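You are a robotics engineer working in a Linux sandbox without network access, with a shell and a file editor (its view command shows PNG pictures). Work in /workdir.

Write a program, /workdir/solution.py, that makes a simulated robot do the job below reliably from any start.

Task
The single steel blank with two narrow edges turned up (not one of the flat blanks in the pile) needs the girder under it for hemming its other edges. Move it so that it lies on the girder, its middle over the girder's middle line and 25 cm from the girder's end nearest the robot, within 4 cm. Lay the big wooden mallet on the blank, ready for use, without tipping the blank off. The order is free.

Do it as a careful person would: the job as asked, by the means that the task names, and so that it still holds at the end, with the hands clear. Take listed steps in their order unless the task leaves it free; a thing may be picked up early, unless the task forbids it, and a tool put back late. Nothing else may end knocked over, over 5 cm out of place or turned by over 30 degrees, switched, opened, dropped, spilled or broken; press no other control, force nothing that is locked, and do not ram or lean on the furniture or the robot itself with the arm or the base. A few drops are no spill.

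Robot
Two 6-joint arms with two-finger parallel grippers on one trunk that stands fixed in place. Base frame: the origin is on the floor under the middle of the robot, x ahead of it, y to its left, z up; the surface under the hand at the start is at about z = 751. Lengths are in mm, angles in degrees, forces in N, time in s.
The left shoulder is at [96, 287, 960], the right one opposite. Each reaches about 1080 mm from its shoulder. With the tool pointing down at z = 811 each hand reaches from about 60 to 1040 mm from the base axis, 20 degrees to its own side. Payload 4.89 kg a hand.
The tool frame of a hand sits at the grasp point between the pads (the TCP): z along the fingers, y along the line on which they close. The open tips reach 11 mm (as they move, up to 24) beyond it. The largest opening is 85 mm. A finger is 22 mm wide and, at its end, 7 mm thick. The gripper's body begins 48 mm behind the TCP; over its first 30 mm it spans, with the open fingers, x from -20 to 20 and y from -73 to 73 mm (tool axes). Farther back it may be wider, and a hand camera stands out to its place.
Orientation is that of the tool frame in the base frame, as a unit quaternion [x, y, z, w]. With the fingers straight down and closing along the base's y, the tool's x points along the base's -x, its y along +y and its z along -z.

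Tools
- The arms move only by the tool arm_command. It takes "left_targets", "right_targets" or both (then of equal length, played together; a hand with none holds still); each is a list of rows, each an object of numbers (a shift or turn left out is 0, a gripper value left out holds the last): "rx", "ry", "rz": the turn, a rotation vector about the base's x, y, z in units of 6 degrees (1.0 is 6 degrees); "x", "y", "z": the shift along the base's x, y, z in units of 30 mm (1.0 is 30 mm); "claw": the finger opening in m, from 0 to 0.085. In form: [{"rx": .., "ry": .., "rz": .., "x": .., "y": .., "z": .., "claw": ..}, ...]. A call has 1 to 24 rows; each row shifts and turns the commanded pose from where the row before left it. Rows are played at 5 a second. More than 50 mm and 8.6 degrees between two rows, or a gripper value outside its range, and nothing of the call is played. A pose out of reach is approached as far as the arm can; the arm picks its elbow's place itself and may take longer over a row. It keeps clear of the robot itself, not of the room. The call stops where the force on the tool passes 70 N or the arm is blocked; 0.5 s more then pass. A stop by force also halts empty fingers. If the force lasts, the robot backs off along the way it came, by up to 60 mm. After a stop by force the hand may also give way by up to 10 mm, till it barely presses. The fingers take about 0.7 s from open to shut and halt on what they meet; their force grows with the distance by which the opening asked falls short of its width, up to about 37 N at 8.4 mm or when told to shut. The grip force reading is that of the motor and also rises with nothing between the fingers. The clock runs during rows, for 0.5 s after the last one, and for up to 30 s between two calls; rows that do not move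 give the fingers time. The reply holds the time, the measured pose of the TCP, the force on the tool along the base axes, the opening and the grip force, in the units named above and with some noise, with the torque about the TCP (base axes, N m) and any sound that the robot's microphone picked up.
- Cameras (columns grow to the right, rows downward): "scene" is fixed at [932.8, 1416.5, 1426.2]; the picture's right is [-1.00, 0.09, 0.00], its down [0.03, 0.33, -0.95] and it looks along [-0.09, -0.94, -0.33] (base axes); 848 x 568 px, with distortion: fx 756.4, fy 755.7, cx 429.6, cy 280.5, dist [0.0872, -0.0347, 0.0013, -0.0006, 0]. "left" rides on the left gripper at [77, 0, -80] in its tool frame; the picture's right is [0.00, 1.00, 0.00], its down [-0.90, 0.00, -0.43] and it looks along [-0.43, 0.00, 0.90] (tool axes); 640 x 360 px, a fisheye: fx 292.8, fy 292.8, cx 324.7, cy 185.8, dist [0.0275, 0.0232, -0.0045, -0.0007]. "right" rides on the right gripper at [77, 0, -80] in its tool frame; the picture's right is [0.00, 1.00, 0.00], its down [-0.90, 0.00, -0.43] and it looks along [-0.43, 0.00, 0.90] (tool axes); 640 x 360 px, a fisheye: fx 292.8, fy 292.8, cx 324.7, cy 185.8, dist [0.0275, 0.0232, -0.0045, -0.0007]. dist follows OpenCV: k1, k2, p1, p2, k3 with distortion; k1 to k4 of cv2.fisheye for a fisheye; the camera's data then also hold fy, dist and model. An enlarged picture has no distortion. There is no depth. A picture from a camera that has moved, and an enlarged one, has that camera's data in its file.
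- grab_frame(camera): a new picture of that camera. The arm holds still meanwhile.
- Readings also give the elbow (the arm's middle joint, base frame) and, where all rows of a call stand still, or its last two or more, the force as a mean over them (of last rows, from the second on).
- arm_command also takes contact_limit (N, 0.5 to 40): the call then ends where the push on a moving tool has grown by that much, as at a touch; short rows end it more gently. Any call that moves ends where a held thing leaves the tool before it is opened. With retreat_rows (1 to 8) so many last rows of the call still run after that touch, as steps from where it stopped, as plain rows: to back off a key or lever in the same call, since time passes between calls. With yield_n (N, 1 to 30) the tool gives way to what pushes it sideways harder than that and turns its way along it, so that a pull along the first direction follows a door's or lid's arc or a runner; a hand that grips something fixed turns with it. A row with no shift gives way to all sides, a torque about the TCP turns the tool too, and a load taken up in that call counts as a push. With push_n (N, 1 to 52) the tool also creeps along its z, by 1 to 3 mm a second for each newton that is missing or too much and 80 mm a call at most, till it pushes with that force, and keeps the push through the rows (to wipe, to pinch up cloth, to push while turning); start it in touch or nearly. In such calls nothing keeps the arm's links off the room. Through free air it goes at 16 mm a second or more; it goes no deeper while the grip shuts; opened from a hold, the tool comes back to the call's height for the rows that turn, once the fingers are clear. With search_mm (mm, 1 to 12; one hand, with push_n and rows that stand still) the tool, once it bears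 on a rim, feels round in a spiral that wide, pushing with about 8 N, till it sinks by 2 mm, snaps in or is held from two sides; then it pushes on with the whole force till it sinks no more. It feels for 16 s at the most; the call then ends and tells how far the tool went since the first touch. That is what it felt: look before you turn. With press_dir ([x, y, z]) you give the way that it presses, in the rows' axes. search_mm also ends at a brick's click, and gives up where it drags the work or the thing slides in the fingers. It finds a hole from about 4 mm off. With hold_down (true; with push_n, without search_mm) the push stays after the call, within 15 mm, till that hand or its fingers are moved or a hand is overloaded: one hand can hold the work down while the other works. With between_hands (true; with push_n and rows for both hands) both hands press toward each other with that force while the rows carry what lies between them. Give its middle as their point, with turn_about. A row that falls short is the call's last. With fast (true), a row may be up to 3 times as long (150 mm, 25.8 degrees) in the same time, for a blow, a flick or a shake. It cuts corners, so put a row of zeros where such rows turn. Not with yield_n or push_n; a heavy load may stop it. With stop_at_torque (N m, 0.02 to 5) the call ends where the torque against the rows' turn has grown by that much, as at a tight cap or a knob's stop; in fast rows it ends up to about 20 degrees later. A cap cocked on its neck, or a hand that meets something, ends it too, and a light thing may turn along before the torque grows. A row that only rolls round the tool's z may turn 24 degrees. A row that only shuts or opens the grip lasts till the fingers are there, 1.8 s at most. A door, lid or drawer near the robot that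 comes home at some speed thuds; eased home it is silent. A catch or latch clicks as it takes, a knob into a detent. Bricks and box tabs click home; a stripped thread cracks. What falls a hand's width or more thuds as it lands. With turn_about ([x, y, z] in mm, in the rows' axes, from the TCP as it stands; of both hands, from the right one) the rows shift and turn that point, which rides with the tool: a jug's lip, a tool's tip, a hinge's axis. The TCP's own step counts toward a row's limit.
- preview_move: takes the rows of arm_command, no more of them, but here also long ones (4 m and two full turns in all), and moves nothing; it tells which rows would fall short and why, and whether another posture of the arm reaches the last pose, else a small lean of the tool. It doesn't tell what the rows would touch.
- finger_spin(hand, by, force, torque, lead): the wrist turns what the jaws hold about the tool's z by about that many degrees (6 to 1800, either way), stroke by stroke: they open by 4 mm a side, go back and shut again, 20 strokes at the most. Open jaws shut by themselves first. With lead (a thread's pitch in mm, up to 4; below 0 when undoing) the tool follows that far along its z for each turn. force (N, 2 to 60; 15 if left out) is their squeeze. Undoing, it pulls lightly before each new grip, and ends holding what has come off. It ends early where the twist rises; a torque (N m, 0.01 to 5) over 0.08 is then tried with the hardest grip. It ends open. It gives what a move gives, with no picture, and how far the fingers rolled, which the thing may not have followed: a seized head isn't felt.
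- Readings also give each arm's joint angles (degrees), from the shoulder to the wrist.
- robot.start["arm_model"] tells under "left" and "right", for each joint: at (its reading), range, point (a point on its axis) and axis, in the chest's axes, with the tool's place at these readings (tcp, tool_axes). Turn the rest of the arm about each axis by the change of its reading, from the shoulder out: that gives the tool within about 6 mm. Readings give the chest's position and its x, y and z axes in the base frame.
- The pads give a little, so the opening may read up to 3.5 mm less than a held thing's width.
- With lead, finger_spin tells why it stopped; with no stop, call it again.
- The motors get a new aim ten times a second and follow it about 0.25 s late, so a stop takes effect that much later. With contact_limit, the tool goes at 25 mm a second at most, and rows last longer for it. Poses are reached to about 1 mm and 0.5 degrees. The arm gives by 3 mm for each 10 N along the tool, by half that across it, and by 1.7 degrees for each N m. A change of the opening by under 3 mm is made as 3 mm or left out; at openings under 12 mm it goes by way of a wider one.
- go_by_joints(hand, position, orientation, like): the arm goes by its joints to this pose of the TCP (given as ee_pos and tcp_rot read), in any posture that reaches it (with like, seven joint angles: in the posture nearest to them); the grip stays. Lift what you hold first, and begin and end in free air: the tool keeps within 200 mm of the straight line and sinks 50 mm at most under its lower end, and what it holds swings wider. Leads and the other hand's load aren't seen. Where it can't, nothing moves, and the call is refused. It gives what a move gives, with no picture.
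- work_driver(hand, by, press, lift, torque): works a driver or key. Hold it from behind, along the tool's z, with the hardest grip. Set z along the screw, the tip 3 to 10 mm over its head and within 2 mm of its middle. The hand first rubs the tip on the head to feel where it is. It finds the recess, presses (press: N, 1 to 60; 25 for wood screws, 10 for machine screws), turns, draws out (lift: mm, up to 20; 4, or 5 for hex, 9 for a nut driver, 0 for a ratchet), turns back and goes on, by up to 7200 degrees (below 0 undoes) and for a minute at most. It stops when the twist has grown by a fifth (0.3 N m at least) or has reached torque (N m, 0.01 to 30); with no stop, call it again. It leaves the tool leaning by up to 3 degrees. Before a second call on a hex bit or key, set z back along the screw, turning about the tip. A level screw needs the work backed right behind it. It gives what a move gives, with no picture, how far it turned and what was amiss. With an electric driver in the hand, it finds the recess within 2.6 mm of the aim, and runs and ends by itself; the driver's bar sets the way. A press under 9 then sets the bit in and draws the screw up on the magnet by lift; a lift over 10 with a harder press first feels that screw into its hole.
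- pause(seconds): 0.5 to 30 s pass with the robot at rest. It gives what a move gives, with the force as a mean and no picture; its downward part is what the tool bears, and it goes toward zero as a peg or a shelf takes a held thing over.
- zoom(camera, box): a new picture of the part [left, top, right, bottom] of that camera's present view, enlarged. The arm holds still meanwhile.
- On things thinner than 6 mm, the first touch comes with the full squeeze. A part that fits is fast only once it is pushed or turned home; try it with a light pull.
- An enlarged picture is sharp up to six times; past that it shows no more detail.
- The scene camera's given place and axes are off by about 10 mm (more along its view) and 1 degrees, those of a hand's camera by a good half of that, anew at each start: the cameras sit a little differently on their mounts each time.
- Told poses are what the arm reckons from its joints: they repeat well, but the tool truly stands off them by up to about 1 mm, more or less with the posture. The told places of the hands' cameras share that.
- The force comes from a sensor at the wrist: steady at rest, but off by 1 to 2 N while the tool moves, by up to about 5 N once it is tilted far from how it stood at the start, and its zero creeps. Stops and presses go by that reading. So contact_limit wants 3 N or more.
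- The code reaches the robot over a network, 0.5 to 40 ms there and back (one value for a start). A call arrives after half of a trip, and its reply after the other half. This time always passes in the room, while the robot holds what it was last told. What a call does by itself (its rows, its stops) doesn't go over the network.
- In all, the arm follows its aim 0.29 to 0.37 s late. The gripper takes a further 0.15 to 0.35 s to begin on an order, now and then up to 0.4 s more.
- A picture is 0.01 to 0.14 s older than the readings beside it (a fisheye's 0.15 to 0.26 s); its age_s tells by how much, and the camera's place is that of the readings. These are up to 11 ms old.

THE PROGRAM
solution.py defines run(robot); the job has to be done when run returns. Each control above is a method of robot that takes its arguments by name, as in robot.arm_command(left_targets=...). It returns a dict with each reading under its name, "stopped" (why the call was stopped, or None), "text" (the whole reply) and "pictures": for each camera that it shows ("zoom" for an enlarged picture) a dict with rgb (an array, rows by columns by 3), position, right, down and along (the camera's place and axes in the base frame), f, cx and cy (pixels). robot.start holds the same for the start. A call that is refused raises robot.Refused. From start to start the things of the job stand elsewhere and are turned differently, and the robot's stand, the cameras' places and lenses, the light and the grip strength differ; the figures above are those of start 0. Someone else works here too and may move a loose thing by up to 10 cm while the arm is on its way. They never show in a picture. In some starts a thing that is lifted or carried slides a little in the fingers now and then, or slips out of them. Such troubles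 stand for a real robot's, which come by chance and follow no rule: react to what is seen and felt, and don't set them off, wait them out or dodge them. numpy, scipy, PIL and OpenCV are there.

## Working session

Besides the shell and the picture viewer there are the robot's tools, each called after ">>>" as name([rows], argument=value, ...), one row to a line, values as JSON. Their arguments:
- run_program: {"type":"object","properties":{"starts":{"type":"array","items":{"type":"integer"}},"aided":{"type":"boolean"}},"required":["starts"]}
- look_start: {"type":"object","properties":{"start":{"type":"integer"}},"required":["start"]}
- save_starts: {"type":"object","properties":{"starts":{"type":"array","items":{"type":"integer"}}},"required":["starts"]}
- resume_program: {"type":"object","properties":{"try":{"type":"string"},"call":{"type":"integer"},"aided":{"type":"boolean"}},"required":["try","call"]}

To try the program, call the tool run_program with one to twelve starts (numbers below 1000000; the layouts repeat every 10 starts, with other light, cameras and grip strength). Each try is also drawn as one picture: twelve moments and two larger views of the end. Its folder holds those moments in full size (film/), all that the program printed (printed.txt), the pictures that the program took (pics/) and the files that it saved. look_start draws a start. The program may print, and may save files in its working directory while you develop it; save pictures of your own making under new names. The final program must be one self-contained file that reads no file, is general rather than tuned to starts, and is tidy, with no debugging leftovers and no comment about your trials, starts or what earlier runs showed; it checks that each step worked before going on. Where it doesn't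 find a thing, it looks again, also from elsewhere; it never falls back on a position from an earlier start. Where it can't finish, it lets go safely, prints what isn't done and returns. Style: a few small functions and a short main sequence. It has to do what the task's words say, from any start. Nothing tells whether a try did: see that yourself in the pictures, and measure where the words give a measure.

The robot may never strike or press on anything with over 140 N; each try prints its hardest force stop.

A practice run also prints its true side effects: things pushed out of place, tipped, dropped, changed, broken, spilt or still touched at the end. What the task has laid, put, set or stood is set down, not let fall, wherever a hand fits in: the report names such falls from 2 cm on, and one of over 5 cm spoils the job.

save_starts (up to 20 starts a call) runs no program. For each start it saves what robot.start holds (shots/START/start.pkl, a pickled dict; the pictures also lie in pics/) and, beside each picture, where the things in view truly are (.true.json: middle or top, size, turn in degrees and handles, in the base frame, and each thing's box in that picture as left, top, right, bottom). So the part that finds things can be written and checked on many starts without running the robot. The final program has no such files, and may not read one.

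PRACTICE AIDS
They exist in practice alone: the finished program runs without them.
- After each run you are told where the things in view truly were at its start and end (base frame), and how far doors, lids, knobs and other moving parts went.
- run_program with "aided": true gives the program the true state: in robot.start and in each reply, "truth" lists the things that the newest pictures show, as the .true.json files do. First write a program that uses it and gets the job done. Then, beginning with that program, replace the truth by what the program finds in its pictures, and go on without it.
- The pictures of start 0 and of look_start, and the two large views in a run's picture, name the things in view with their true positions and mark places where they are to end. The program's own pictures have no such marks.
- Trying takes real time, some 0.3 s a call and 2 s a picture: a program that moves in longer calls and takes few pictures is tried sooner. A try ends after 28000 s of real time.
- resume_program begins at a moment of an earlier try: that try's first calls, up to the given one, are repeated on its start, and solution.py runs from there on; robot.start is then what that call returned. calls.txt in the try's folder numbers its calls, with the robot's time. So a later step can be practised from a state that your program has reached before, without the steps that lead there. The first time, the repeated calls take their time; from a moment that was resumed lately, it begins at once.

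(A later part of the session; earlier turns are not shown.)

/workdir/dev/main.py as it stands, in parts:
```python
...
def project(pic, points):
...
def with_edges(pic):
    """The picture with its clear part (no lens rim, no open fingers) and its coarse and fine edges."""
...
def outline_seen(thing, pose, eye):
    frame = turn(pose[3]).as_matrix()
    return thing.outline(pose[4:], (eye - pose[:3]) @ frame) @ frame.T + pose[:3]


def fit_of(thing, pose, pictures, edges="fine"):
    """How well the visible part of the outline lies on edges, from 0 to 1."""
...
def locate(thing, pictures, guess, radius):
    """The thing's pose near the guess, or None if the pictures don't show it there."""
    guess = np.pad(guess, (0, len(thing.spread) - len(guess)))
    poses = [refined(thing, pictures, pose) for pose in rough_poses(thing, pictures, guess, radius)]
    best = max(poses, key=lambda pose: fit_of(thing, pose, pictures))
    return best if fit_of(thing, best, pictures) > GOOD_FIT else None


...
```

>>> run_program(starts=[13,50,51,54,55,56,57,58], aided=true)

```text
start 13: the program ran to its end; ended at 254 s after 113 calls; force stops 0; side effects: none; picture: runs/009_start13/film.png
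truly, at the start (base frame, mm): half-hemmed blank middle [1062.0, 406.0, 916.0], turned -88.0 degrees; steel girder middle [1381.0, 233.0, 829.0], turned -91.0 degrees; wooden mallet middle [616.0, -394.0, 771.0], turned 44.0 degrees
truly, at the end (base frame, mm): half-hemmed blank middle [836.0, 240.0, 918.0], turned -98.0 degrees; steel girder middle [1381.0, 233.0, 829.0], turned -91.0 degrees; wooden mallet middle [830.0, 251.0, 949.0], turned -1.0 degrees; lock end hem of the half-hemmed blank middle [617.0, 272.0, 918.0], turned to -0.0 degrees (shut 0.0, open 90.0); lock end flange of the half-hemmed blank middle [646.0, 268.0, 918.0], turned to -0.1 degrees (shut 0.0, open 90.0)
truly, parts that move: lock end hem of the half-hemmed blank turns from 0 (shut) to 90 (open) degrees: 0 at the start, 0 to 0 on the way, -0 at the end; lock end flange of the half-hemmed blank turns from 0 (shut) to 90 (open) degrees: 0 at the start, -0.1 to 0 on the way, -0.1 at the end; left side flange of the half-hemmed blank turns from 0 (shut) to 90 (open) degrees: -0 at the start, -0 to -0 on the way, -0 at the end; left side hem of the half-hemmed blank turns from 0 (shut) to 90 (open) degrees: 138 at the start, 138 to 138 on the way, 138 at the end; lock end flange of the first blank turns from 0 (shut) to 90 (open) degrees: 0 at the start, 0 to 0 on the way, 0 at the end; lock end hem of the sixth blank turns from 0 (shut) to 90 (open) degrees: 0 at the start, 0 to 0 on the way, 0 at the end; right side flange of the half-hemmed blank turns from 0 (shut) to 90 (open) degrees: -0 at the start, -0 to -0 on the way, -0 at the end; right side hem of the half-hemmed blank turns from 0 (shut) to 90 (open) degrees: 62 at the start, 62 to 62 on the way, 62 at the end
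Done.

start 50: the program ran to its end; ended at 255 s after 112 calls; force stops 0; side effects: none; picture: runs/009_start50/film.png
truly, at the start (base frame, mm): half-hemmed blank middle [982.0, 394.0, 932.0], turned -84.0 degrees; steel girder middle [1313.0, 243.0, 840.0], turned -88.0 degrees; wooden mallet middle [533.0, -301.0, 783.0], turned 1.0 degrees; lock end hem of the half-hemmed blank middle [763.0, 372.0, 932.0], turned to -0.0 degrees (shut 0.0, open 90.0); lock end flange of the half-hemmed blank middle [792.0, 375.0, 932.0], turned to -0.0 degrees (shut 0.0, open 90.0)
truly, at the end (base frame, mm): half-hemmed blank middle [764.0, 213.0, 929.0], turned -94.0 degrees; steel girder middle [1313.0, 243.0, 840.0], turned -88.0 degrees; wooden mallet middle [772.0, 218.0, 962.0], turned 2.0 degrees; lock end hem of the half-hemmed blank middle [543.0, 230.0, 929.0], turned to -0.0 degrees (shut 0.0, open 90.0); lock end flange of the half-hemmed blank middle [572.0, 227.0, 929.0], turned to -0.2 degrees (shut 0.0, open 90.0); left side hem of the half-hemmed blank middle [777.0, 393.0, 933.0], turned to 138.0 degrees (shut 0.0, open 90.0)
truly, parts that move: lock end hem of the half-hemmed blank turns from 0 (shut) to 90 (open) degrees: -0 at the start, -0 to -0 on the way, -0 at the end; lock end flange of the half-hemmed blank turns from 0 (shut) to 90 (open) degrees: -0 at the start, -0.2 to -0 on the way, -0.2 at the end; left side flange of the half-hemmed blank turns from 0 (shut) to 90 (open) degrees: -0 at the start, -0 to -0 on the way, -0 at the end; left side hem of the half-hemmed blank turns from 0 (shut) to 90 (open) degrees: 138 at the start, 138 to 138 on the way, 138 at the end; right side flange of the half-hemmed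 blank turns from 0 (shut) to 90 (open) degrees: 0 at the start, 0 to 0 on the way, -0 at the end; right side hem of the half-hemmed blank turns from 0 (shut) to 90 (open) degrees: 62 at the start, 62 to 62 on the way, 62 at the end; lock end hem of the first blank turns from 0 (shut) to 90 (open) degrees: 0 at the start, 0 to 0 on the way, 0 at the end; lock end flange of the first blank turns from 0 (shut) to 90 (open) degrees: 0 at the start, 0 to 0 on the way, 0 at the end
Done.

start 51: the program ran to its end; ended at 203 s after 89 calls; force stops 0; side effects: none; picture: runs/009_start51/film.png
truly, at the start (base frame, mm): half-hemmed blank middle [969.0, 251.0, 929.0], turned -85.0 degrees; steel girder middle [1298.0, 98.0, 836.0], turned -88.0 degrees; wooden mallet middle [696.0, -613.0, 778.0], turned 110.0 degrees; lock end hem of the half-hemmed blank middle [749.0, 231.0, 929.0], turned to -0.0 degrees (shut 0.0, open 90.0); ball-pein hammer middle [746.0, -200.0, 759.0], turned 5.0 degrees
truly, at the end (base frame, mm): half-hemmed blank middle [753.0, 72.0, 925.0], turned -95.0 degrees; steel girder middle [1298.0, 98.0, 836.0], turned -88.0 degrees; wooden mallet middle [750.0, 76.0, 956.0], turned 1.0 degrees
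truly, parts that move: lock end hem of the half-hemmed blank turns from 0 (shut) to 90 (open) degrees: -0 at the start, -0 to -0 on the way, 0 at the end; lock end flange of the half-hemmed blank turns from 0 (shut) to 90 (open) degrees: -0 at the start, -0.2 to -0 on the way, -0.2 at the end; left side hem of the half-hemmed blank turns from 0 (shut) to 90 (open) degrees: 138 at the start, 138 to 138 on the way, 138 at the end; left side flange of the half-hemmed blank turns from 0 (shut) to 90 (open) degrees: -0 at the start, -0 to -0 on the way, -0 at the end; lock end hem of the first blank turns from 0 (shut) to 90 (open) degrees: 0 at the start, 0 to 0 on the way, 0 at the end; lock end flange of the first blank turns from 0 (shut) to 90 (open) degrees: 0 at the start, 0 to 0 on the way, 0 at the end; lock end hem of the sixth blank turns from 0 (shut) to 90 (open) degrees: 0 at the start, 0 to 0 on the way, 0 at the end; right side flange of the half-hemmed blank turns from 0 (shut) to 90 (open) degrees: 0 at the start, 0 to 0 on the way, -0 at the end
Done.

start 54: the program ran to its end; ended at 580 s after 236 calls; force stops 0; side effects: none; picture: runs/009_start54/film.png
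truly, at the start (base frame, mm): half-hemmed blank middle [982.0, 381.0, 926.0], turned -90.0 degrees; steel girder middle [1297.0, 200.0, 841.0], turned -93.0 degrees; wooden mallet middle [692.0, -350.0, 782.0], turned -179.0 degrees; lock end hem of the half-hemmed blank middle [761.0, 380.0, 926.0], turned to 0.0 degrees (shut 0.0, open 90.0); lock end flange of the half-hemmed blank middle [791.0, 380.0, 926.0], turned to 0.0 degrees (shut 0.0, open 90.0)
truly, at the end (base frame, mm): half-hemmed blank middle [749.0, 217.0, 930.0], turned -100.0 degrees; steel girder middle [1297.0, 200.0, 841.0], turned -93.0 degrees; wooden mallet middle [744.0, 223.0, 960.0], turned -4.0 degrees; lock end hem of the half-hemmed blank middle [531.0, 257.0, 930.0], turned to 0.0 degrees (shut 0.0, open 90.0); lock end flange of the half-hemmed blank middle [560.0, 251.0, 930.0], turned to -0.1 degrees (shut 0.0, open 90.0)
truly, parts that move: lock end hem of the half-hemmed blank turns from 0 (shut) to 90 (open) degrees: 0 at the start, 0 to 0 on the way, 0 at the end; lock end flange of the half-hemmed blank turns from 0 (shut) to 90 (open) degrees: 0 at the start, -0.1 to 0 on the way, -0.1 at the end; left side flange of the half-hemmed blank turns from 0 (shut) to 90 (open) degrees: -0 at the start, -0 to -0 on the way, -0 at the end; left side hem of the half-hemmed blank turns from 0 (shut) to 90 (open) degrees: 138 at the start, 138 to 138 on the way, 138 at the end; right side flange of the half-hemmed blank turns from 0 (shut) to 90 (open) degrees: -0 at the start, -0 to -0 on the way, -0 at the end; right side hem of the half-hemmed blank turns from 0 (shut) to 90 (open) degrees: 62 at the start, 62 to 62 on the way, 62 at the end; lock end flange of the first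 blank turns from 0 (shut) to 90 (open) degrees: 0 at the start, 0 to 0 on the way, 0 at the end; lock end hem of the sixth blank turns from 0 (shut) to 90 (open) degrees: 0 at the start, 0 to 0 on the way, 0 at the end
Setback: the right hand fell short of its aim
Setback: the right hand fell short of its aim
Setback: the fingers met something above the handle
Setback: the fingers met something above the handle
Setback: the fingers met something above the handle
Setback: the fingers met something above the handle
Done.

start 55: the program ran to its end; ended at 255 s after 112 calls; force stops 0; side effects: none; picture: runs/009_start55/film.png
truly, at the start (base frame, mm): half-hemmed blank middle [1025.0, 419.0, 926.0], turned -80.0 degrees; steel girder middle [1365.0, 292.0, 837.0], turned -83.0 degrees; wooden mallet middle [599.0, -368.0, 780.0], turned 19.0 degrees; lock end hem of the half-hemmed blank middle [808.0, 382.0, 926.0], turned to 0.0 degrees (shut 0.0, open 90.0); lock end flange of the half-hemmed blank middle [836.0, 387.0, 926.0], turned to 0.0 degrees (shut 0.0, open 90.0); left side hem of the half-hemmed blank middle [995.0, 597.0, 929.0], turned to 138.0 degrees (shut 0.0, open 90.0); left side flange of the half-hemmed blank middle [998.0, 578.0, 925.0], turned to -0.0 degrees (shut 0.0, open 90.0)
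truly, at the end (base frame, mm): half-hemmed blank middle [821.0, 221.0, 926.0], turned -91.0 degrees; steel girder middle [1365.0, 292.0, 837.0], turned -83.0 degrees; wooden mallet middle [821.0, 232.0, 958.0], turned 6.0 degrees; lock end hem of the half-hemmed blank middle [600.0, 225.0, 926.0], turned to 0.0 degrees (shut 0.0, open 90.0)
truly, parts that move: lock end hem of the half-hemmed blank turns from 0 (shut) to 90 (open) degrees: 0 at the start, 0 to 0 on the way, 0 at the end; lock end flange of the half-hemmed blank turns from 0 (shut) to 90 (open) degrees: 0 at the start, -0.2 to 0 on the way, -0.2 at the end; left side hem of the half-hemmed blank turns from 0 (shut) to 90 (open) degrees: 138 at the start, 138 to 138 on the way, 138 at the end; left side flange of the half-hemmed blank turns from 0 (shut) to 90 (open) degrees: -0 at the start, -0 to -0 on the way, -0 at the end; lock end hem of the first blank turns from 0 (shut) to 90 (open) degrees: 0 at the start, 0 to 0 on the way, 0 at the end; lock end flange of the first blank turns from 0 (shut) to 90 (open) degrees: 0 at the start, 0 to 0 on the way, 0 at the end; lock end hem of the sixth blank turns from 0 (shut) to 90 (open) degrees: 0 at the start, 0 to 0 on the way, 0 at the end; right side flange of the half-hemmed blank turns from 0 (shut) to 90 (open) degrees: -0 at the start, -0 to -0 on the way, -0 at the end
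Done.

start 56: the program ran to its end; ended at 295 s after 129 calls; force stops 0; side effects: none; picture: runs/009_start56/film.png
truly, at the start (base frame, mm): half-hemmed blank middle [1045.0, 410.0, 932.0], turned -83.0 degrees; steel girder middle [1378.0, 266.0, 847.0], turned -86.0 degrees; wooden mallet middle [832.0, -399.0, 790.0], turned 160.0 degrees; lock end hem of the half-hemmed blank middle [825.0, 384.0, 932.0], turned to 0.0 degrees (shut 0.0, open 90.0); lock end flange of the half-hemmed blank middle [854.0, 387.0, 932.0], turned to 0.0 degrees (shut 0.0, open 90.0)
truly, at the end (base frame, mm): half-hemmed blank middle [837.0, 227.0, 936.0], turned -93.0 degrees; steel girder middle [1378.0, 266.0, 847.0], turned -86.0 degrees; wooden mallet middle [844.0, 222.0, 969.0], turned 3.0 degrees; lock end hem of the half-hemmed blank middle [616.0, 240.0, 936.0], turned to 0.0 degrees (shut 0.0, open 90.0); lock end flange of the half-hemmed blank middle [646.0, 238.0, 936.0], turned to -0.1 degrees (shut 0.0, open 90.0)
truly, parts that move: lock end hem of the half-hemmed blank turns from 0 (shut) to 90 (open) degrees: 0 at the start, 0 to 0 on the way, 0 at the end; lock end flange of the half-hemmed blank turns from 0 (shut) to 90 (open) degrees: 0 at the start, -0.2 to 0 on the way, -0.1 at the end; left side flange of the half-hemmed blank turns from 0 (shut) to 90 (open) degrees: -0 at the start, -0 to -0 on the way, -0 at the end; left side hem of the half-hemmed blank turns from 0 (shut) to 90 (open) degrees: 138 at the start, 138 to 138 on the way, 138 at the end; lock end hem of the first blank turns from 0 (shut) to 90 (open) degrees: 0 at the start, 0 to 0 on the way, 0 at the end; lock end flange of the first blank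 turns from 0 (shut) to 90 (open) degrees: 0 at the start, 0 to 0 on the way, 0 at the end; lock end hem of the sixth blank turns from 0 (shut) to 90 (open) degrees: 0 at the start, 0 to 0 on the way, 0 at the end; right side flange of the half-hemmed blank turns from 0 (shut) to 90 (open) degrees: -0 at the start, -0 to -0 on the way, -0 at the end
Setback: the mallet is no longer where it was
Done.

start 57: the program ran to its end; ended at 793 s after 322 calls; force stops 0; side effects: none; picture: runs/009_start57/film.png
truly, at the start (base frame, mm): half-hemmed blank middle [962.0, 116.0, 924.0], turned -85.0 degrees; steel girder middle [1290.0, -39.0, 837.0], turned -88.0 degrees; wooden mallet middle [743.0, -546.0, 781.0], turned 161.0 degrees
truly, at the end (base frame, mm): half-hemmed blank middle [746.0, -60.0, 926.0], turned -95.0 degrees; steel girder middle [1290.0, -39.0, 837.0], turned -88.0 degrees; wooden mallet middle [742.0, -549.0, 781.0], turned 160.0 degrees
truly, parts that move: lock end hem of the half-hemmed blank turns from 0 (shut) to 90 (open) degrees: 0 at the start, 0 to 0 on the way, -0 at the end; lock end flange of the half-hemmed blank turns from 0 (shut) to 90 (open) degrees: 0 at the start, -0.2 to 0 on the way, -0.2 at the end; right side hem of the half-hemmed blank turns from 0 (shut) to 90 (open) degrees: 62 at the start, 62 to 62 on the way, 62 at the end; right side flange of the half-hemmed blank turns from 0 (shut) to 90 (open) degrees: -0 at the start, -0 to -0 on the way, -0 at the end; left side hem of the half-hemmed blank turns from 0 (shut) to 90 (open) degrees: 138 at the start, 138 to 138 on the way, 138 at the end; left side flange of the half-hemmed blank turns from 0 (shut) to 90 (open)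 degrees: -0 at the start, -0 to -0 on the way, -0 at the end; lock end hem of the sixth blank turns from 0 (shut) to 90 (open) degrees: 0 at the start, 0 to 0 on the way, 0 at the end; lock end hem of the fifth blank turns from 0 (shut) to 90 (open) degrees: 0 at the start, 0 to 0 on the way, 0 at the end
Setback: the fingers missed the handle
Setback: the fingers missed the handle
Setback: the fingers missed the handle
Setback: the fingers missed the handle
Setback: the fingers missed the handle
Setback: the right hand fell short of its aim
Setback: the fingers missed the handle
Setback: the right hand fell short of its aim
Setback: the right hand fell short of its aim
Setback: the fingers missed the handle
Setback: the right hand fell short of its aim
Not done: the mallet is not laid on the blank.

start 58: the program ran to its end; ended at 434 s after 206 calls; force stops 0; side effects: none; picture: runs/009_start58/film.png
truly, at the start (base frame, mm): half-hemmed blank middle [1024.0, 309.0, 928.0], turned -81.0 degrees; steel girder middle [1363.0, 179.0, 840.0], turned -84.0 degrees; wooden mallet middle [816.0, -375.0, 784.0], turned 171.0 degrees; lock end hem of the half-hemmed blank middle [806.0, 273.0, 928.0], turned to 0.0 degrees (shut 0.0, open 90.0); lock end flange of the half-hemmed blank middle [835.0, 277.0, 928.0], turned to 0.0 degrees (shut 0.0, open 90.0)
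truly, at the end (base frame, mm): half-hemmed blank middle [817.0, 114.0, 929.0], turned -91.0 degrees; steel girder middle [1363.0, 179.0, 840.0], turned -84.0 degrees; wooden mallet middle [816.0, -375.0, 784.0], turned 171.0 degrees
truly, parts that move: lock end hem of the half-hemmed blank turns from 0 (shut) to 90 (open) degrees: 0 at the start, 0 to 0 on the way, -0 at the end; lock end flange of the half-hemmed blank turns from 0 (shut) to 90 (open) degrees: 0 at the start, -0.2 to 0 on the way, -0.2 at the end; left side hem of the half-hemmed blank turns from 0 (shut) to 90 (open) degrees: 138 at the start, 138 to 138 on the way, 138 at the end; left side flange of the half-hemmed blank turns from 0 (shut) to 90 (open) degrees: -0 at the start, -0 to -0 on the way, -0 at the end; lock end hem of the first blank turns from 0 (shut) to 90 (open) degrees: 0 at the start, 0 to 0 on the way, 0 at the end; lock end flange of the first blank turns from 0 (shut) to 90 (open) degrees: 0 at the start, 0 to 0 on the way, 0 at the end; lock end hem of the sixth blank turns from 0 (shut) to 90 (open) degrees: 0 at the start, 0 to 0 on the way, 0 at the end; right side flange of the half-hemmed blank turns from 0 (shut) to 90 (open) degrees: -0 at the start, -0 to -0 on the way, -0 at the end
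Setback: the right hand fell short of its aim
Setback: the right hand fell short of its aim
Setback: the right hand fell short of its aim
Setback: the right hand fell short of its aim
Setback: the right hand fell short of its aim
Setback: the right hand fell short of its aim
Setback: the right hand fell short of its aim
Setback: the right hand fell short of its aim
Setback: the right hand fell short of its aim
Setback: the right hand fell short of its aim
Setback: the right hand fell short of its aim
Not done: the mallet is not laid on the blank.
```

```bash
cd /workdir && for s in 58 57 54; do echo == $s; awk '/mallet2/{c++} c>=1&&c<=1' runs/009_start$s/log.txt | cut -c1-420 | head -14; done; echo; grep -B3 'met something' runs/009_start54/log.txt | cut -c1-330 | head -5; grep -B3 'no longer' runs/009_start56/log.txt | cut -c1-200; grep -m2 mallet2 runs/009_start56/log.txt; grep blank2 runs/009_start13/log.txt | sed -n 4,9p
```

```text
== 58
SEE 8 t120.6 mallet2  0.69 [ 689.9 -359.6  796.7  171.1    0.1    2.3] err [ 3.8 -5.2  1.2  0.1] tilt 5.0
  r 129.8 [ 800.2 -377.2 1007.6] F [-0.6 -0.6  0.3] T [ 0.7 -1.  -0.2] w 85.2 0.1 q [  -7   41    0   51   82   90 -175]  
SEE 9 t129.8 mallet1  0.66 [ 688.4 -352.6  796.5  171.1   -0.6    3.4] err [2.3 1.8 1.1 0.1] tilt 5.0
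  r 131.4 [ 792.5 -370.   951.4] F [-0.2 -0.5  0.5] T [ 0.6 -0.3 -0.2] w 85.2 0.1 q [  -6   41    0   60   91   90 -175]  
  r 132.6 [ 792.5 -369.9  951.4] F [-0.2 -0.2  0.5] T [ 0.1 -0.4 -0.1] w 85.2 0.1 q [  -6   41    0   60   91   90 -175]  
  r 135.0 [ 818.5 -372.4 1105.7] F [ 0.  -0.4 -0.3] T [ 0.3  0.2 -0.3] w 85.2 0.1 q [  -6   48    0   24   62   90 -175]  
Setback: the right hand fell short of its aim
  r 140.2 [ 753.3  -53.3 1302.8] F [1.2 1.2 0.1] T [-1.6  1.7 -0.2] w 85.2 0.1 q [ 16  34   0  28  84  83 -19]  
  r 142.5 [ 624.   125.5 1302.8] F [1.2 1.1 0.5] T [-1.6  1.9 -0.1] w 85.2 0.0 q [34 34  0 29 85 89 -2]  
SEE 10 t142.5 blank2  0.64 [822.  112.3 929.9  -0.8  -0.3  -0.   -0.3] err [ 5.  -1.7  0.9  0.2] tilt 0.0
  r 146.9 [ 664.3 -285.2 1282.1] F [ 0.1 -0.1  0. ] T [-0.1  0.2 -0.1] w 85.2 0.0 q [ 0 25  0 36 56 90 -2]  
  r 149.2 [ 675.2 -504.3 1281.2] F [-0.3 -0.6  0.7] T [ 0.7 -0.6  0. ] w 85.2 0.0 q [-20  26   0  36  57  92 -22]  
== 57
SEE 8 t127.2 mallet2  0.68 [ 615.3 -506.8  803.8  160.4    2.5    3.4] err [ 1.4 -5.2 10.9 -0.6] tilt 5.0
  r 136.9 [ 752.7 -559.6 1010.9] F [ 0.2 -1.2  0.9] T [ 1.4 -0.1 -0.3] w 85.1 0.0 q [ -22   43    0   46   70   90 -175]  
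SEE 9 t136.9 mallet1  0.65 [ 623.7 -504.   802.5  160.4    1.3    3.8] err [ 9.8 -2.4  9.6 -0.6] tilt 5.0
  r 150.7 [ 735.6 -544.1  908. ] F [ 0.2 -0.8  0. ] T [ 1.1  0.2 -0.1] w 85.1 0.0 q [-21  42   0  63  85  91 175]  
SEE 10 t150.7 mallet1  0.61 [ 622.7 -502.6  802.   159.9    1.8    3.2] err [ 8.8 -1.   9.1 -1.1] tilt 5.0
  r 155.1 [ 717.4 -539.1  861.7] F [ 0.  -1.2  0.7] T [ 1.5 -0.3 -0.4] w 85.1 0.0 q [-22  42   0  72  93  91 175] {'contact_limit': 8.0} 
  r 157.2 [ 717.4 -539.1  861.7] F [ 0.  -1.2  0.7] T [ 1.5 -0.3 -0.4] w 42.4 0.1 q [-22  42   0  72  93  91 175]  
  r 161.7 [ 705.4 -536.9  829.2] F [ 0.1 -1.2  0.3] T [ 1.6  0.  -0.4] w 42.4 0.0 q [-22  42   0  76  98  90 175] {'contact_limit': 6.0} 
  r 163.4 [ 691.6 -532.9  828.8] F [ 0.3 -1.7  0.1] T [ 2.3  0.4 -0.7] w 42.4 0.1 q [-22  40   0  79  99  90 175]  
  r 165.3 [ 691.7 -533.   829.1] F [ 0.  -1.4 -0.3] T [ 2.   0.3 -0.6] w 0.0 42.7 q [-22  40   0  79 100  90 175]  
  r 167.6 [ 691.7 -533.   829.1] F [-0.1 -1.3 -0.1] T [ 1.9 -0.1 -0.6] w 84.7 0.1 q [-22  40   0  79 100  90 175]  
  r 170.5 [ 761.  -560.4 1035.8] F [-0.2 -1.1  0. ] T [ 1.6 -0.3 -0.4] w 84.7 0.1 q [-22  45   0  40  65  90 175]  
Setback: the fingers missed the handle
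  r 179.4 [ 736.8 -171.7 1284.9] F [ 0.7  0.9 -0.3] T [-1.2  0.8 -0.2] w 84.7 0.1 q [  8  28   0  37  77  85 -20]  
== 54
SEE 8 t120.3 mallet2  0.61 [ 563.4 -352.8  791.6 -178.6    1.4   -2.1] err [10.9 -0.4 -0.1  0.4] tilt 4.0
  r 131.2 [ 711.1 -347.8  990.7] F [ 0.   0.2 -0.2] T [ 0.5 -0.1  0.1] w 85.1 0.1 q [ -5  35   0  64  79  92 174]  
SEE 9 t131.2 mallet1  0.60 [ 564.2 -355.2  792.6 -178.9    0.4    1.2] err [11.7 -2.8  0.9  0.1] tilt 4.0
  r 133.6 [ 679.5 -352.3  896.8] F [ 0.2  0.5 -0.5] T [0.  0.3 0.2] w 85.1 0.0 q [ -5  34   0  79  93  92 174]  
SEE 10 t133.6 mallet1  0.59 [ 564.5 -355.7  792.5 -178.9    0.7    0.1] err [12.  -3.3  0.7  0.1] tilt 4.0
  r 140.6 [ 638.  -355.1  792.8] F [ 0.4  0.  -0.2] T [ 0.6  0.5 -0.2] w 85.1 0.0 q [ -6  36   0  93 109  92 173] {'contact_limit': 8.0} 
  r 142.4 [ 638.  -355.1  792.8] F [-0.1  0.2 -0.1] T [ 0.4 -0.1 -0.1] w 42.3 0.1 q [ -6  36   0  93 109  92 173]  
  r 144.2 [ 638.  -354.4  783.6] F [0.4 0.2 0.3] T [0.5 0.4 0. ] w 42.3 0.1 q [ -6  37   0  93 110  92 174] {'contact_limit': 6.0} 
  r 146.4 [ 615.6 -355.3  783.7] F [ 3.5 -0.9 -1.7] T [1.  0.1 1.1] w 42.3 0.1 q [ -6  35   0  98 113  93 173]  
  r 148.3 [ 615.2 -354.2  784.3] F [2.6 2.9 2.9] T [1.2 5.1 1.3] w 27.6 39.1 q [ -6  35   0  98 112  92 173]  
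  r 150.5 [ 614.5 -354.6  838.5] F [  0.3   0.  -11.2] T [ 0.6 -1.7 -0.1] w 27.6 38.8 q [ -6  30   0  95 106  93 173]  
  r 152.1 [ 525.3 -315.   838.5] F [  0.   -0.4 -10.8] T [ 1.3 -2.3 -0.4] w 27.6 38.5 q [ -3  21   0 110 111  91 175]  
  r 157.0 [ 525.1 -315.1  784.7] F [ -0.4   0.  -10. ] T [ 0.5 -2.6  0. ] w 27.6 38.1 q [ -3  26   0 112 118  91 176] {'contact_limit': 20.7} ('TXT', ["stopped in row 22 (right hand): the force on the tool changed by as much as was asked; the commanded pose now lies on the row's line, as far along as the tool got"])
  r 159.1 [ 524.7 -315.7  783.6] F [ 1.3  0.6 -1.3] T [-0.2  0.9 -0.4] w 84.9 0.1 q [ -3  26   0 112 119  91 175]  

  l 351.2 [367.  168.2 803.8] F [ 0.8  0.5 -0.5] T [-0.4  0.9  0.1] w 85.1 0.1 q [ 31  15   0 130 135 108 119] {'contact_limit': 8.0} ('TXT', ["stopped in row 24 (left hand): the force on the tool changed by as much as was asked; the commanded pose now lies on the row's line, as far along as the tool got"])
  l 352.5 [366.7 167.8 804.2] F [ 1.   0.5 -0.3] T [-0.6  1.3  0.2] w 85.1 0.1 q [ 31  15   0 130 135 108 119]  
  l 355.3 [ 362.7   93.  1011.5] F [ 1.6  0.4 -0.9] T [-0.1  2.1  0.4] w 85.1 0.1 q [ 39   3   0 106  96 106 128]  
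Setback: the fingers met something above the handle
--
SEE 10 t134.0 mallet1  NONE [ 714.1 -356.1  800.9  160.     5. ]
  r 135.9 [ 814.5 -388.3  913.9] F [-0.1 -0.8  0.7] T [ 1.2 -0.1  0.3] w 85.3 0.0 q [  -8   46    0   58   93   88 -168]  
  r 138.4 [ 845.  -398.9 1100.6] F [ 0.3 -0.6  0.3] T [1.  0.6 0. ] w 85.3 0.0 q [  -9   60    0    2   53   88 -169]  
Setback: the mallet is no longer where it was
SEE 8 t122.4 mallet2  0.64 [ 714.4 -362.1  805.4  159.7   -3.8    0.5] err [ 0.4 -6.   4.4 -0.3] tilt 5.0
SEE 12 t152.0 mallet2  0.64 [ 714.  -361.9  806.5  159.7   -4.2    0.4] err [-0.  -5.8  5.5 -0.3] tilt 5.0
SEE 5 t71.0 blank2  0.61 [1056.3  409.2  918.4    2.8   -0.1   -0.6   -0.9] err [-5.7  3.2  2.4  0.8] tilt 1.0
SEE 6 t85.6 blank2  0.66 [831.1 241.5 933.2  -7.7  -0.4   2.5   1.7] err [-3.9  1.5  3.2  0.3] tilt 3.0
SEE 7 t112.7 blank2  0.66 [833.2 241.8 917.4  -7.7   0.1  -0.4   0.5] err [-2.8  1.8 -0.6  0.3] tilt 0.0
SEE 11 t169.1 blank2  0.64 [832.  241.1 918.6  -7.7  -0.3  -0.5   0.6] err [-4.   1.1  0.6  0.3] tilt 0.0
SEE 15 t236.2 blank2  0.47 [832.7 241.7 918.1  -7.7   0.1  -0.3   0.4] err [-3.3  1.7  0.1  0.3] tilt 0.0
```

```bash
cd /workdir && grep -B9 'met something' runs/009_start54/log.txt | grep -E 'SEE|TXT' | cut -c1-135; grep -A8 'met something' runs/009_start54/log.txt | tail -1 >/dev/null; awk '/met something/{c++} c==4' runs/009_start54/log.txt | grep -A7 -m2 mallet1 | tail -8 | cut -c1-135; cat > dev/scores.py <<'E'
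import sys,re,glob,numpy as np,collections
d=collections.defaultdict(list); e=collections.defaultdict(list)
for f in sys.argv[1:]:
    for l in open(f):
        if l.startswith('SEE'):
            p=l.split()
            d[p[3]].append(0 if p[4]=='NONE' else float(p[4]))
            m=re.search(r'err \[(.*)\]',l)
            if m: e[p[3]].append([float(x) for x in m.group(1).split()])
for k,v in d.items(): print(k,len(v),sorted(v)[:10],np.median(v),'maxerr',np.abs(e[k]).max(0) if e[k] else '')
E
python3 dev/scores.py runs/009*/log.txt
cat > dev/draw.py <<'E'
import sys,pickle,numpy as np,cv2
sys.path.insert(0,'/workdir/dev')
import main as M
def load(run,i):
    r=pickle.load(open(f'/workdir/runs/{run}/log.pkl','rb'))[i]
    th={'girder':M.GIRDER,'blank':M.BLANK,'mallet':M.MALLET}[r['name']]._replace(spread=r['spread'],sweep=r['sweep'])
    return r,th,[M.with_edges(p) for p in r['pics']]
if __name__=='__main__':
    ims=[]
    for a in sys.argv[1:]:
        run,i,*k=a.split(':'); r,th,pics=load(run,int(i))
        M.GOOD_FIT=0
        pose=M.locate(th,pics,r['guess'],r['radius']); print(a,M.fit_of(th,pose,pics).round(2),pose.round(1),r['true'])
        for p in ([pics[int(k[0])]] if k else pics):
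            im=p['rgb'][...,::-1].copy()
            for e in M.project(p,M.outline_seen(th,pose,p['position'])).mean(1): cv2.circle(im,tuple(int(round(v)) for v in e),0,(0,255,0),-1)
            ims.append(im)
    if len(ims)%2: ims.append(ims[0]*0)
    cv2.imwrite('/tmp/a.png',np.vstack([np.hstack(ims[i:i+2]) for i in range(0,len(ims),2)]))
E
n=$(grep -B9 -m1 'met something' runs/009_start54/log.txt | grep mallet1 | tail -1 | cut -d' ' -f2); python3 dev/draw.py 009_start54:$n 009_start56:10 009_start13:15
```

```text
SEE 20 t334.2 mallet2  0.69 [361.3 222.4 793.3  87.4   1.2   2.6] err [ -4.  -10.9   1.5   0.4] tilt 4.0
SEE 21 t342.8 mallet1  0.62 [369.4 225.  791.2  87.4   0.3   1.8] err [ 4.1 -8.3 -0.5  0.4] tilt 4.0
SEE 22 t345.1 mallet1  0.45 [370.9 250.  792.7  87.2   2.    0.5] err [ 5.6 16.7  0.9  0.2] tilt 4.0
  l 351.2 [367.  168.2 803.8] F [ 0.8  0.5 -0.5] T [-0.4  0.9  0.1] w 85.1 0.1 q [ 31  15   0 130 135 108 119] {'contact_limit': 8.0} (
SEE 24 t377.0 mallet2  0.67 [362.7 224.1 791.1  87.5   1.9   3. ] err [ -2.6 -10.2  -0.7   0.5] tilt 4.0
SEE 25 t385.5 mallet1  0.62 [369.7 227.9 789.7  87.4   1.3   2. ] err [ 4.4 -6.4 -2.   0.4] tilt 4.0
SEE 26 t387.7 mallet1  0.43 [371.2 253.7 790.8  87.3   2.4   1.4] err [ 5.9 19.4 -1.   0.3] tilt 4.0
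  l 393.6 [367.3 169.3 805. ] F [ 1.3  0.5 -1. ] T [-0.2  1.6  0.3] w 85.1 0.1 q [ 30  15   0 130 135 108 119] {'contact_limit': 8.0} (
SEE 28 t419.3 mallet2  0.68 [362.5 224.8 790.5  87.6   1.4   3.1] err [ -2.8 -10.5  -1.2   0.6] tilt 4.0
SEE 29 t427.7 mallet1  0.62 [369.6 229.3 789.3  87.5   1.    2.2] err [ 4.3 -6.1 -2.4  0.5] tilt 4.0
SEE 30 t430.0 mallet1  0.44 [371.8 253.1 791.2  87.1   2.2   1.3] err [ 6.5 17.8 -0.5  0.1] tilt 4.0
  l 436.2 [367.1 169.4 803. ] F [ 2.5 -4.4 -1. ] T [-0.3  1.8  0.3] w 85.1 0.3 q [ 30  15   0 131 137 108 119] {'contact_limit': 8.0} (
SEE 32 t461.9 mallet2  0.68 [362.2 224.8 790.4  87.6   1.7   3. ] err [ -3.1 -10.5  -1.3   0.6] tilt 4.0
SEE 33 t470.4 mallet1  0.62 [370.1 229.4 789.5  87.2   0.9   2.3] err [ 4.8 -5.9 -2.2  0.2] tilt 4.0
SEE 34 t472.6 mallet1  0.43 [371.6 255.9 790.3  87.3   2.2   1.8] err [ 6.3 20.6 -1.4  0.3] tilt 4.0
  l 478.7 [368.6 170.2 805.3] F [ 0.8  0.7 -0.9] T [-0.5  1.   0. ] w 85.1 0.1 q [ 30  15   0 130 135 108 119] {'contact_limit': 8.0} (
SEE 38 t515.0 mallet1  0.59 [370.  227.9 786.3  87.4   2.2  -2. ] err [ 3.7 -8.4 -5.5  0.4] tilt 4.0
  l 522.0 [367.1 156.5 786.5] F [0.9 0.2 0.3] T [-0.4  1.1  0.2] w 85.1 0.0 q [ 32  18   0 130 138 107 121] {'contact_limit': 8.0} 
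  l 523.8 [367.1 156.5 786.5] F [1.1 0.5 0.5] T [-1.   1.4  0.4] w 41.6 0.1 q [ 32  18   0 130 138 107 121]  
  l 525.6 [366.4 156.2 777.4] F [ 1.   0.3 -0.4] T [-0.4  1.1  0.3] w 41.6 0.1 q [ 32  20   0 130 139 107 121] {'contact_limit': 6.0} 
  l 528.0 [367.2 179.3 777.1] F [ 1.4 -4.6 -2. ] T [-1.   1.7  0.5] w 41.6 0.2 q [ 29  18   0 133 142 108 118]  
  l 530.1 [367.3 180.2 778. ] F [ 0.2 -2.9  1. ] T [-0.4  2.5  0.3] w 28.3 37.5 q [ 29  18   0 133 142 107 117]  
  l 532.3 [367.9 180.8 833.2] F [  0.6   0.2 -11.5] T [-2.1  0.9 -0.2] w 28.1 37.5 q [ 29  10   0 130 131 108 118]  
  l 534.9 [ 360.5  172.9 1020. ] F [  1.3   0.6 -11.2] T [-3.   1.9  0.3] w 27.6 38.5 q [ 31  -7   0 114  98 108 120]  
girder2 16 [0.56, 0.56, 0.56, 0.58, 0.59, 0.62, 0.62, 0.63, 0.63, 0.63] 0.63 maxerr [ 5.  11.3 10.7  1.2]
blank2 86 [0.47, 0.48, 0.5, 0.51, 0.54, 0.54, 0.58, 0.58, 0.59, 0.59] 0.63 maxerr [ 8.2 13.6 12.7  1. ]
mallet2 46 [0.61, 0.61, 0.62, 0.62, 0.63, 0.63, 0.63, 0.63, 0.63, 0.64] 0.67 maxerr [10.9 12.3 13.2  1.3]
mallet1 69 [0, 0.43, 0.43, 0.44, 0.45, 0.56, 0.56, 0.58, 0.58, 0.58] 0.62 maxerr [14.2 20.6 11.6  1.3]
009_start54:22 0.45 [3.709e+02 2.500e+02 7.927e+02 8.720e+01 2.000e+00 5.000e-01] [365.3008659  233.3088201  791.73102809  87.           4.        ]
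009_start56:10 0.41 [ 696.9 -345.5  806.4  159.4   -4.3    1.4] [ 714.06857609 -356.07647201  800.93804571  160.            5.        ]
009_start13:15 0.47 [ 8.327e+02  2.417e+02  9.181e+02 -7.700e+00  1.000e-01 -3.000e-01
  4.000e-01] [836. 240. 918.  -8.   0.]
```

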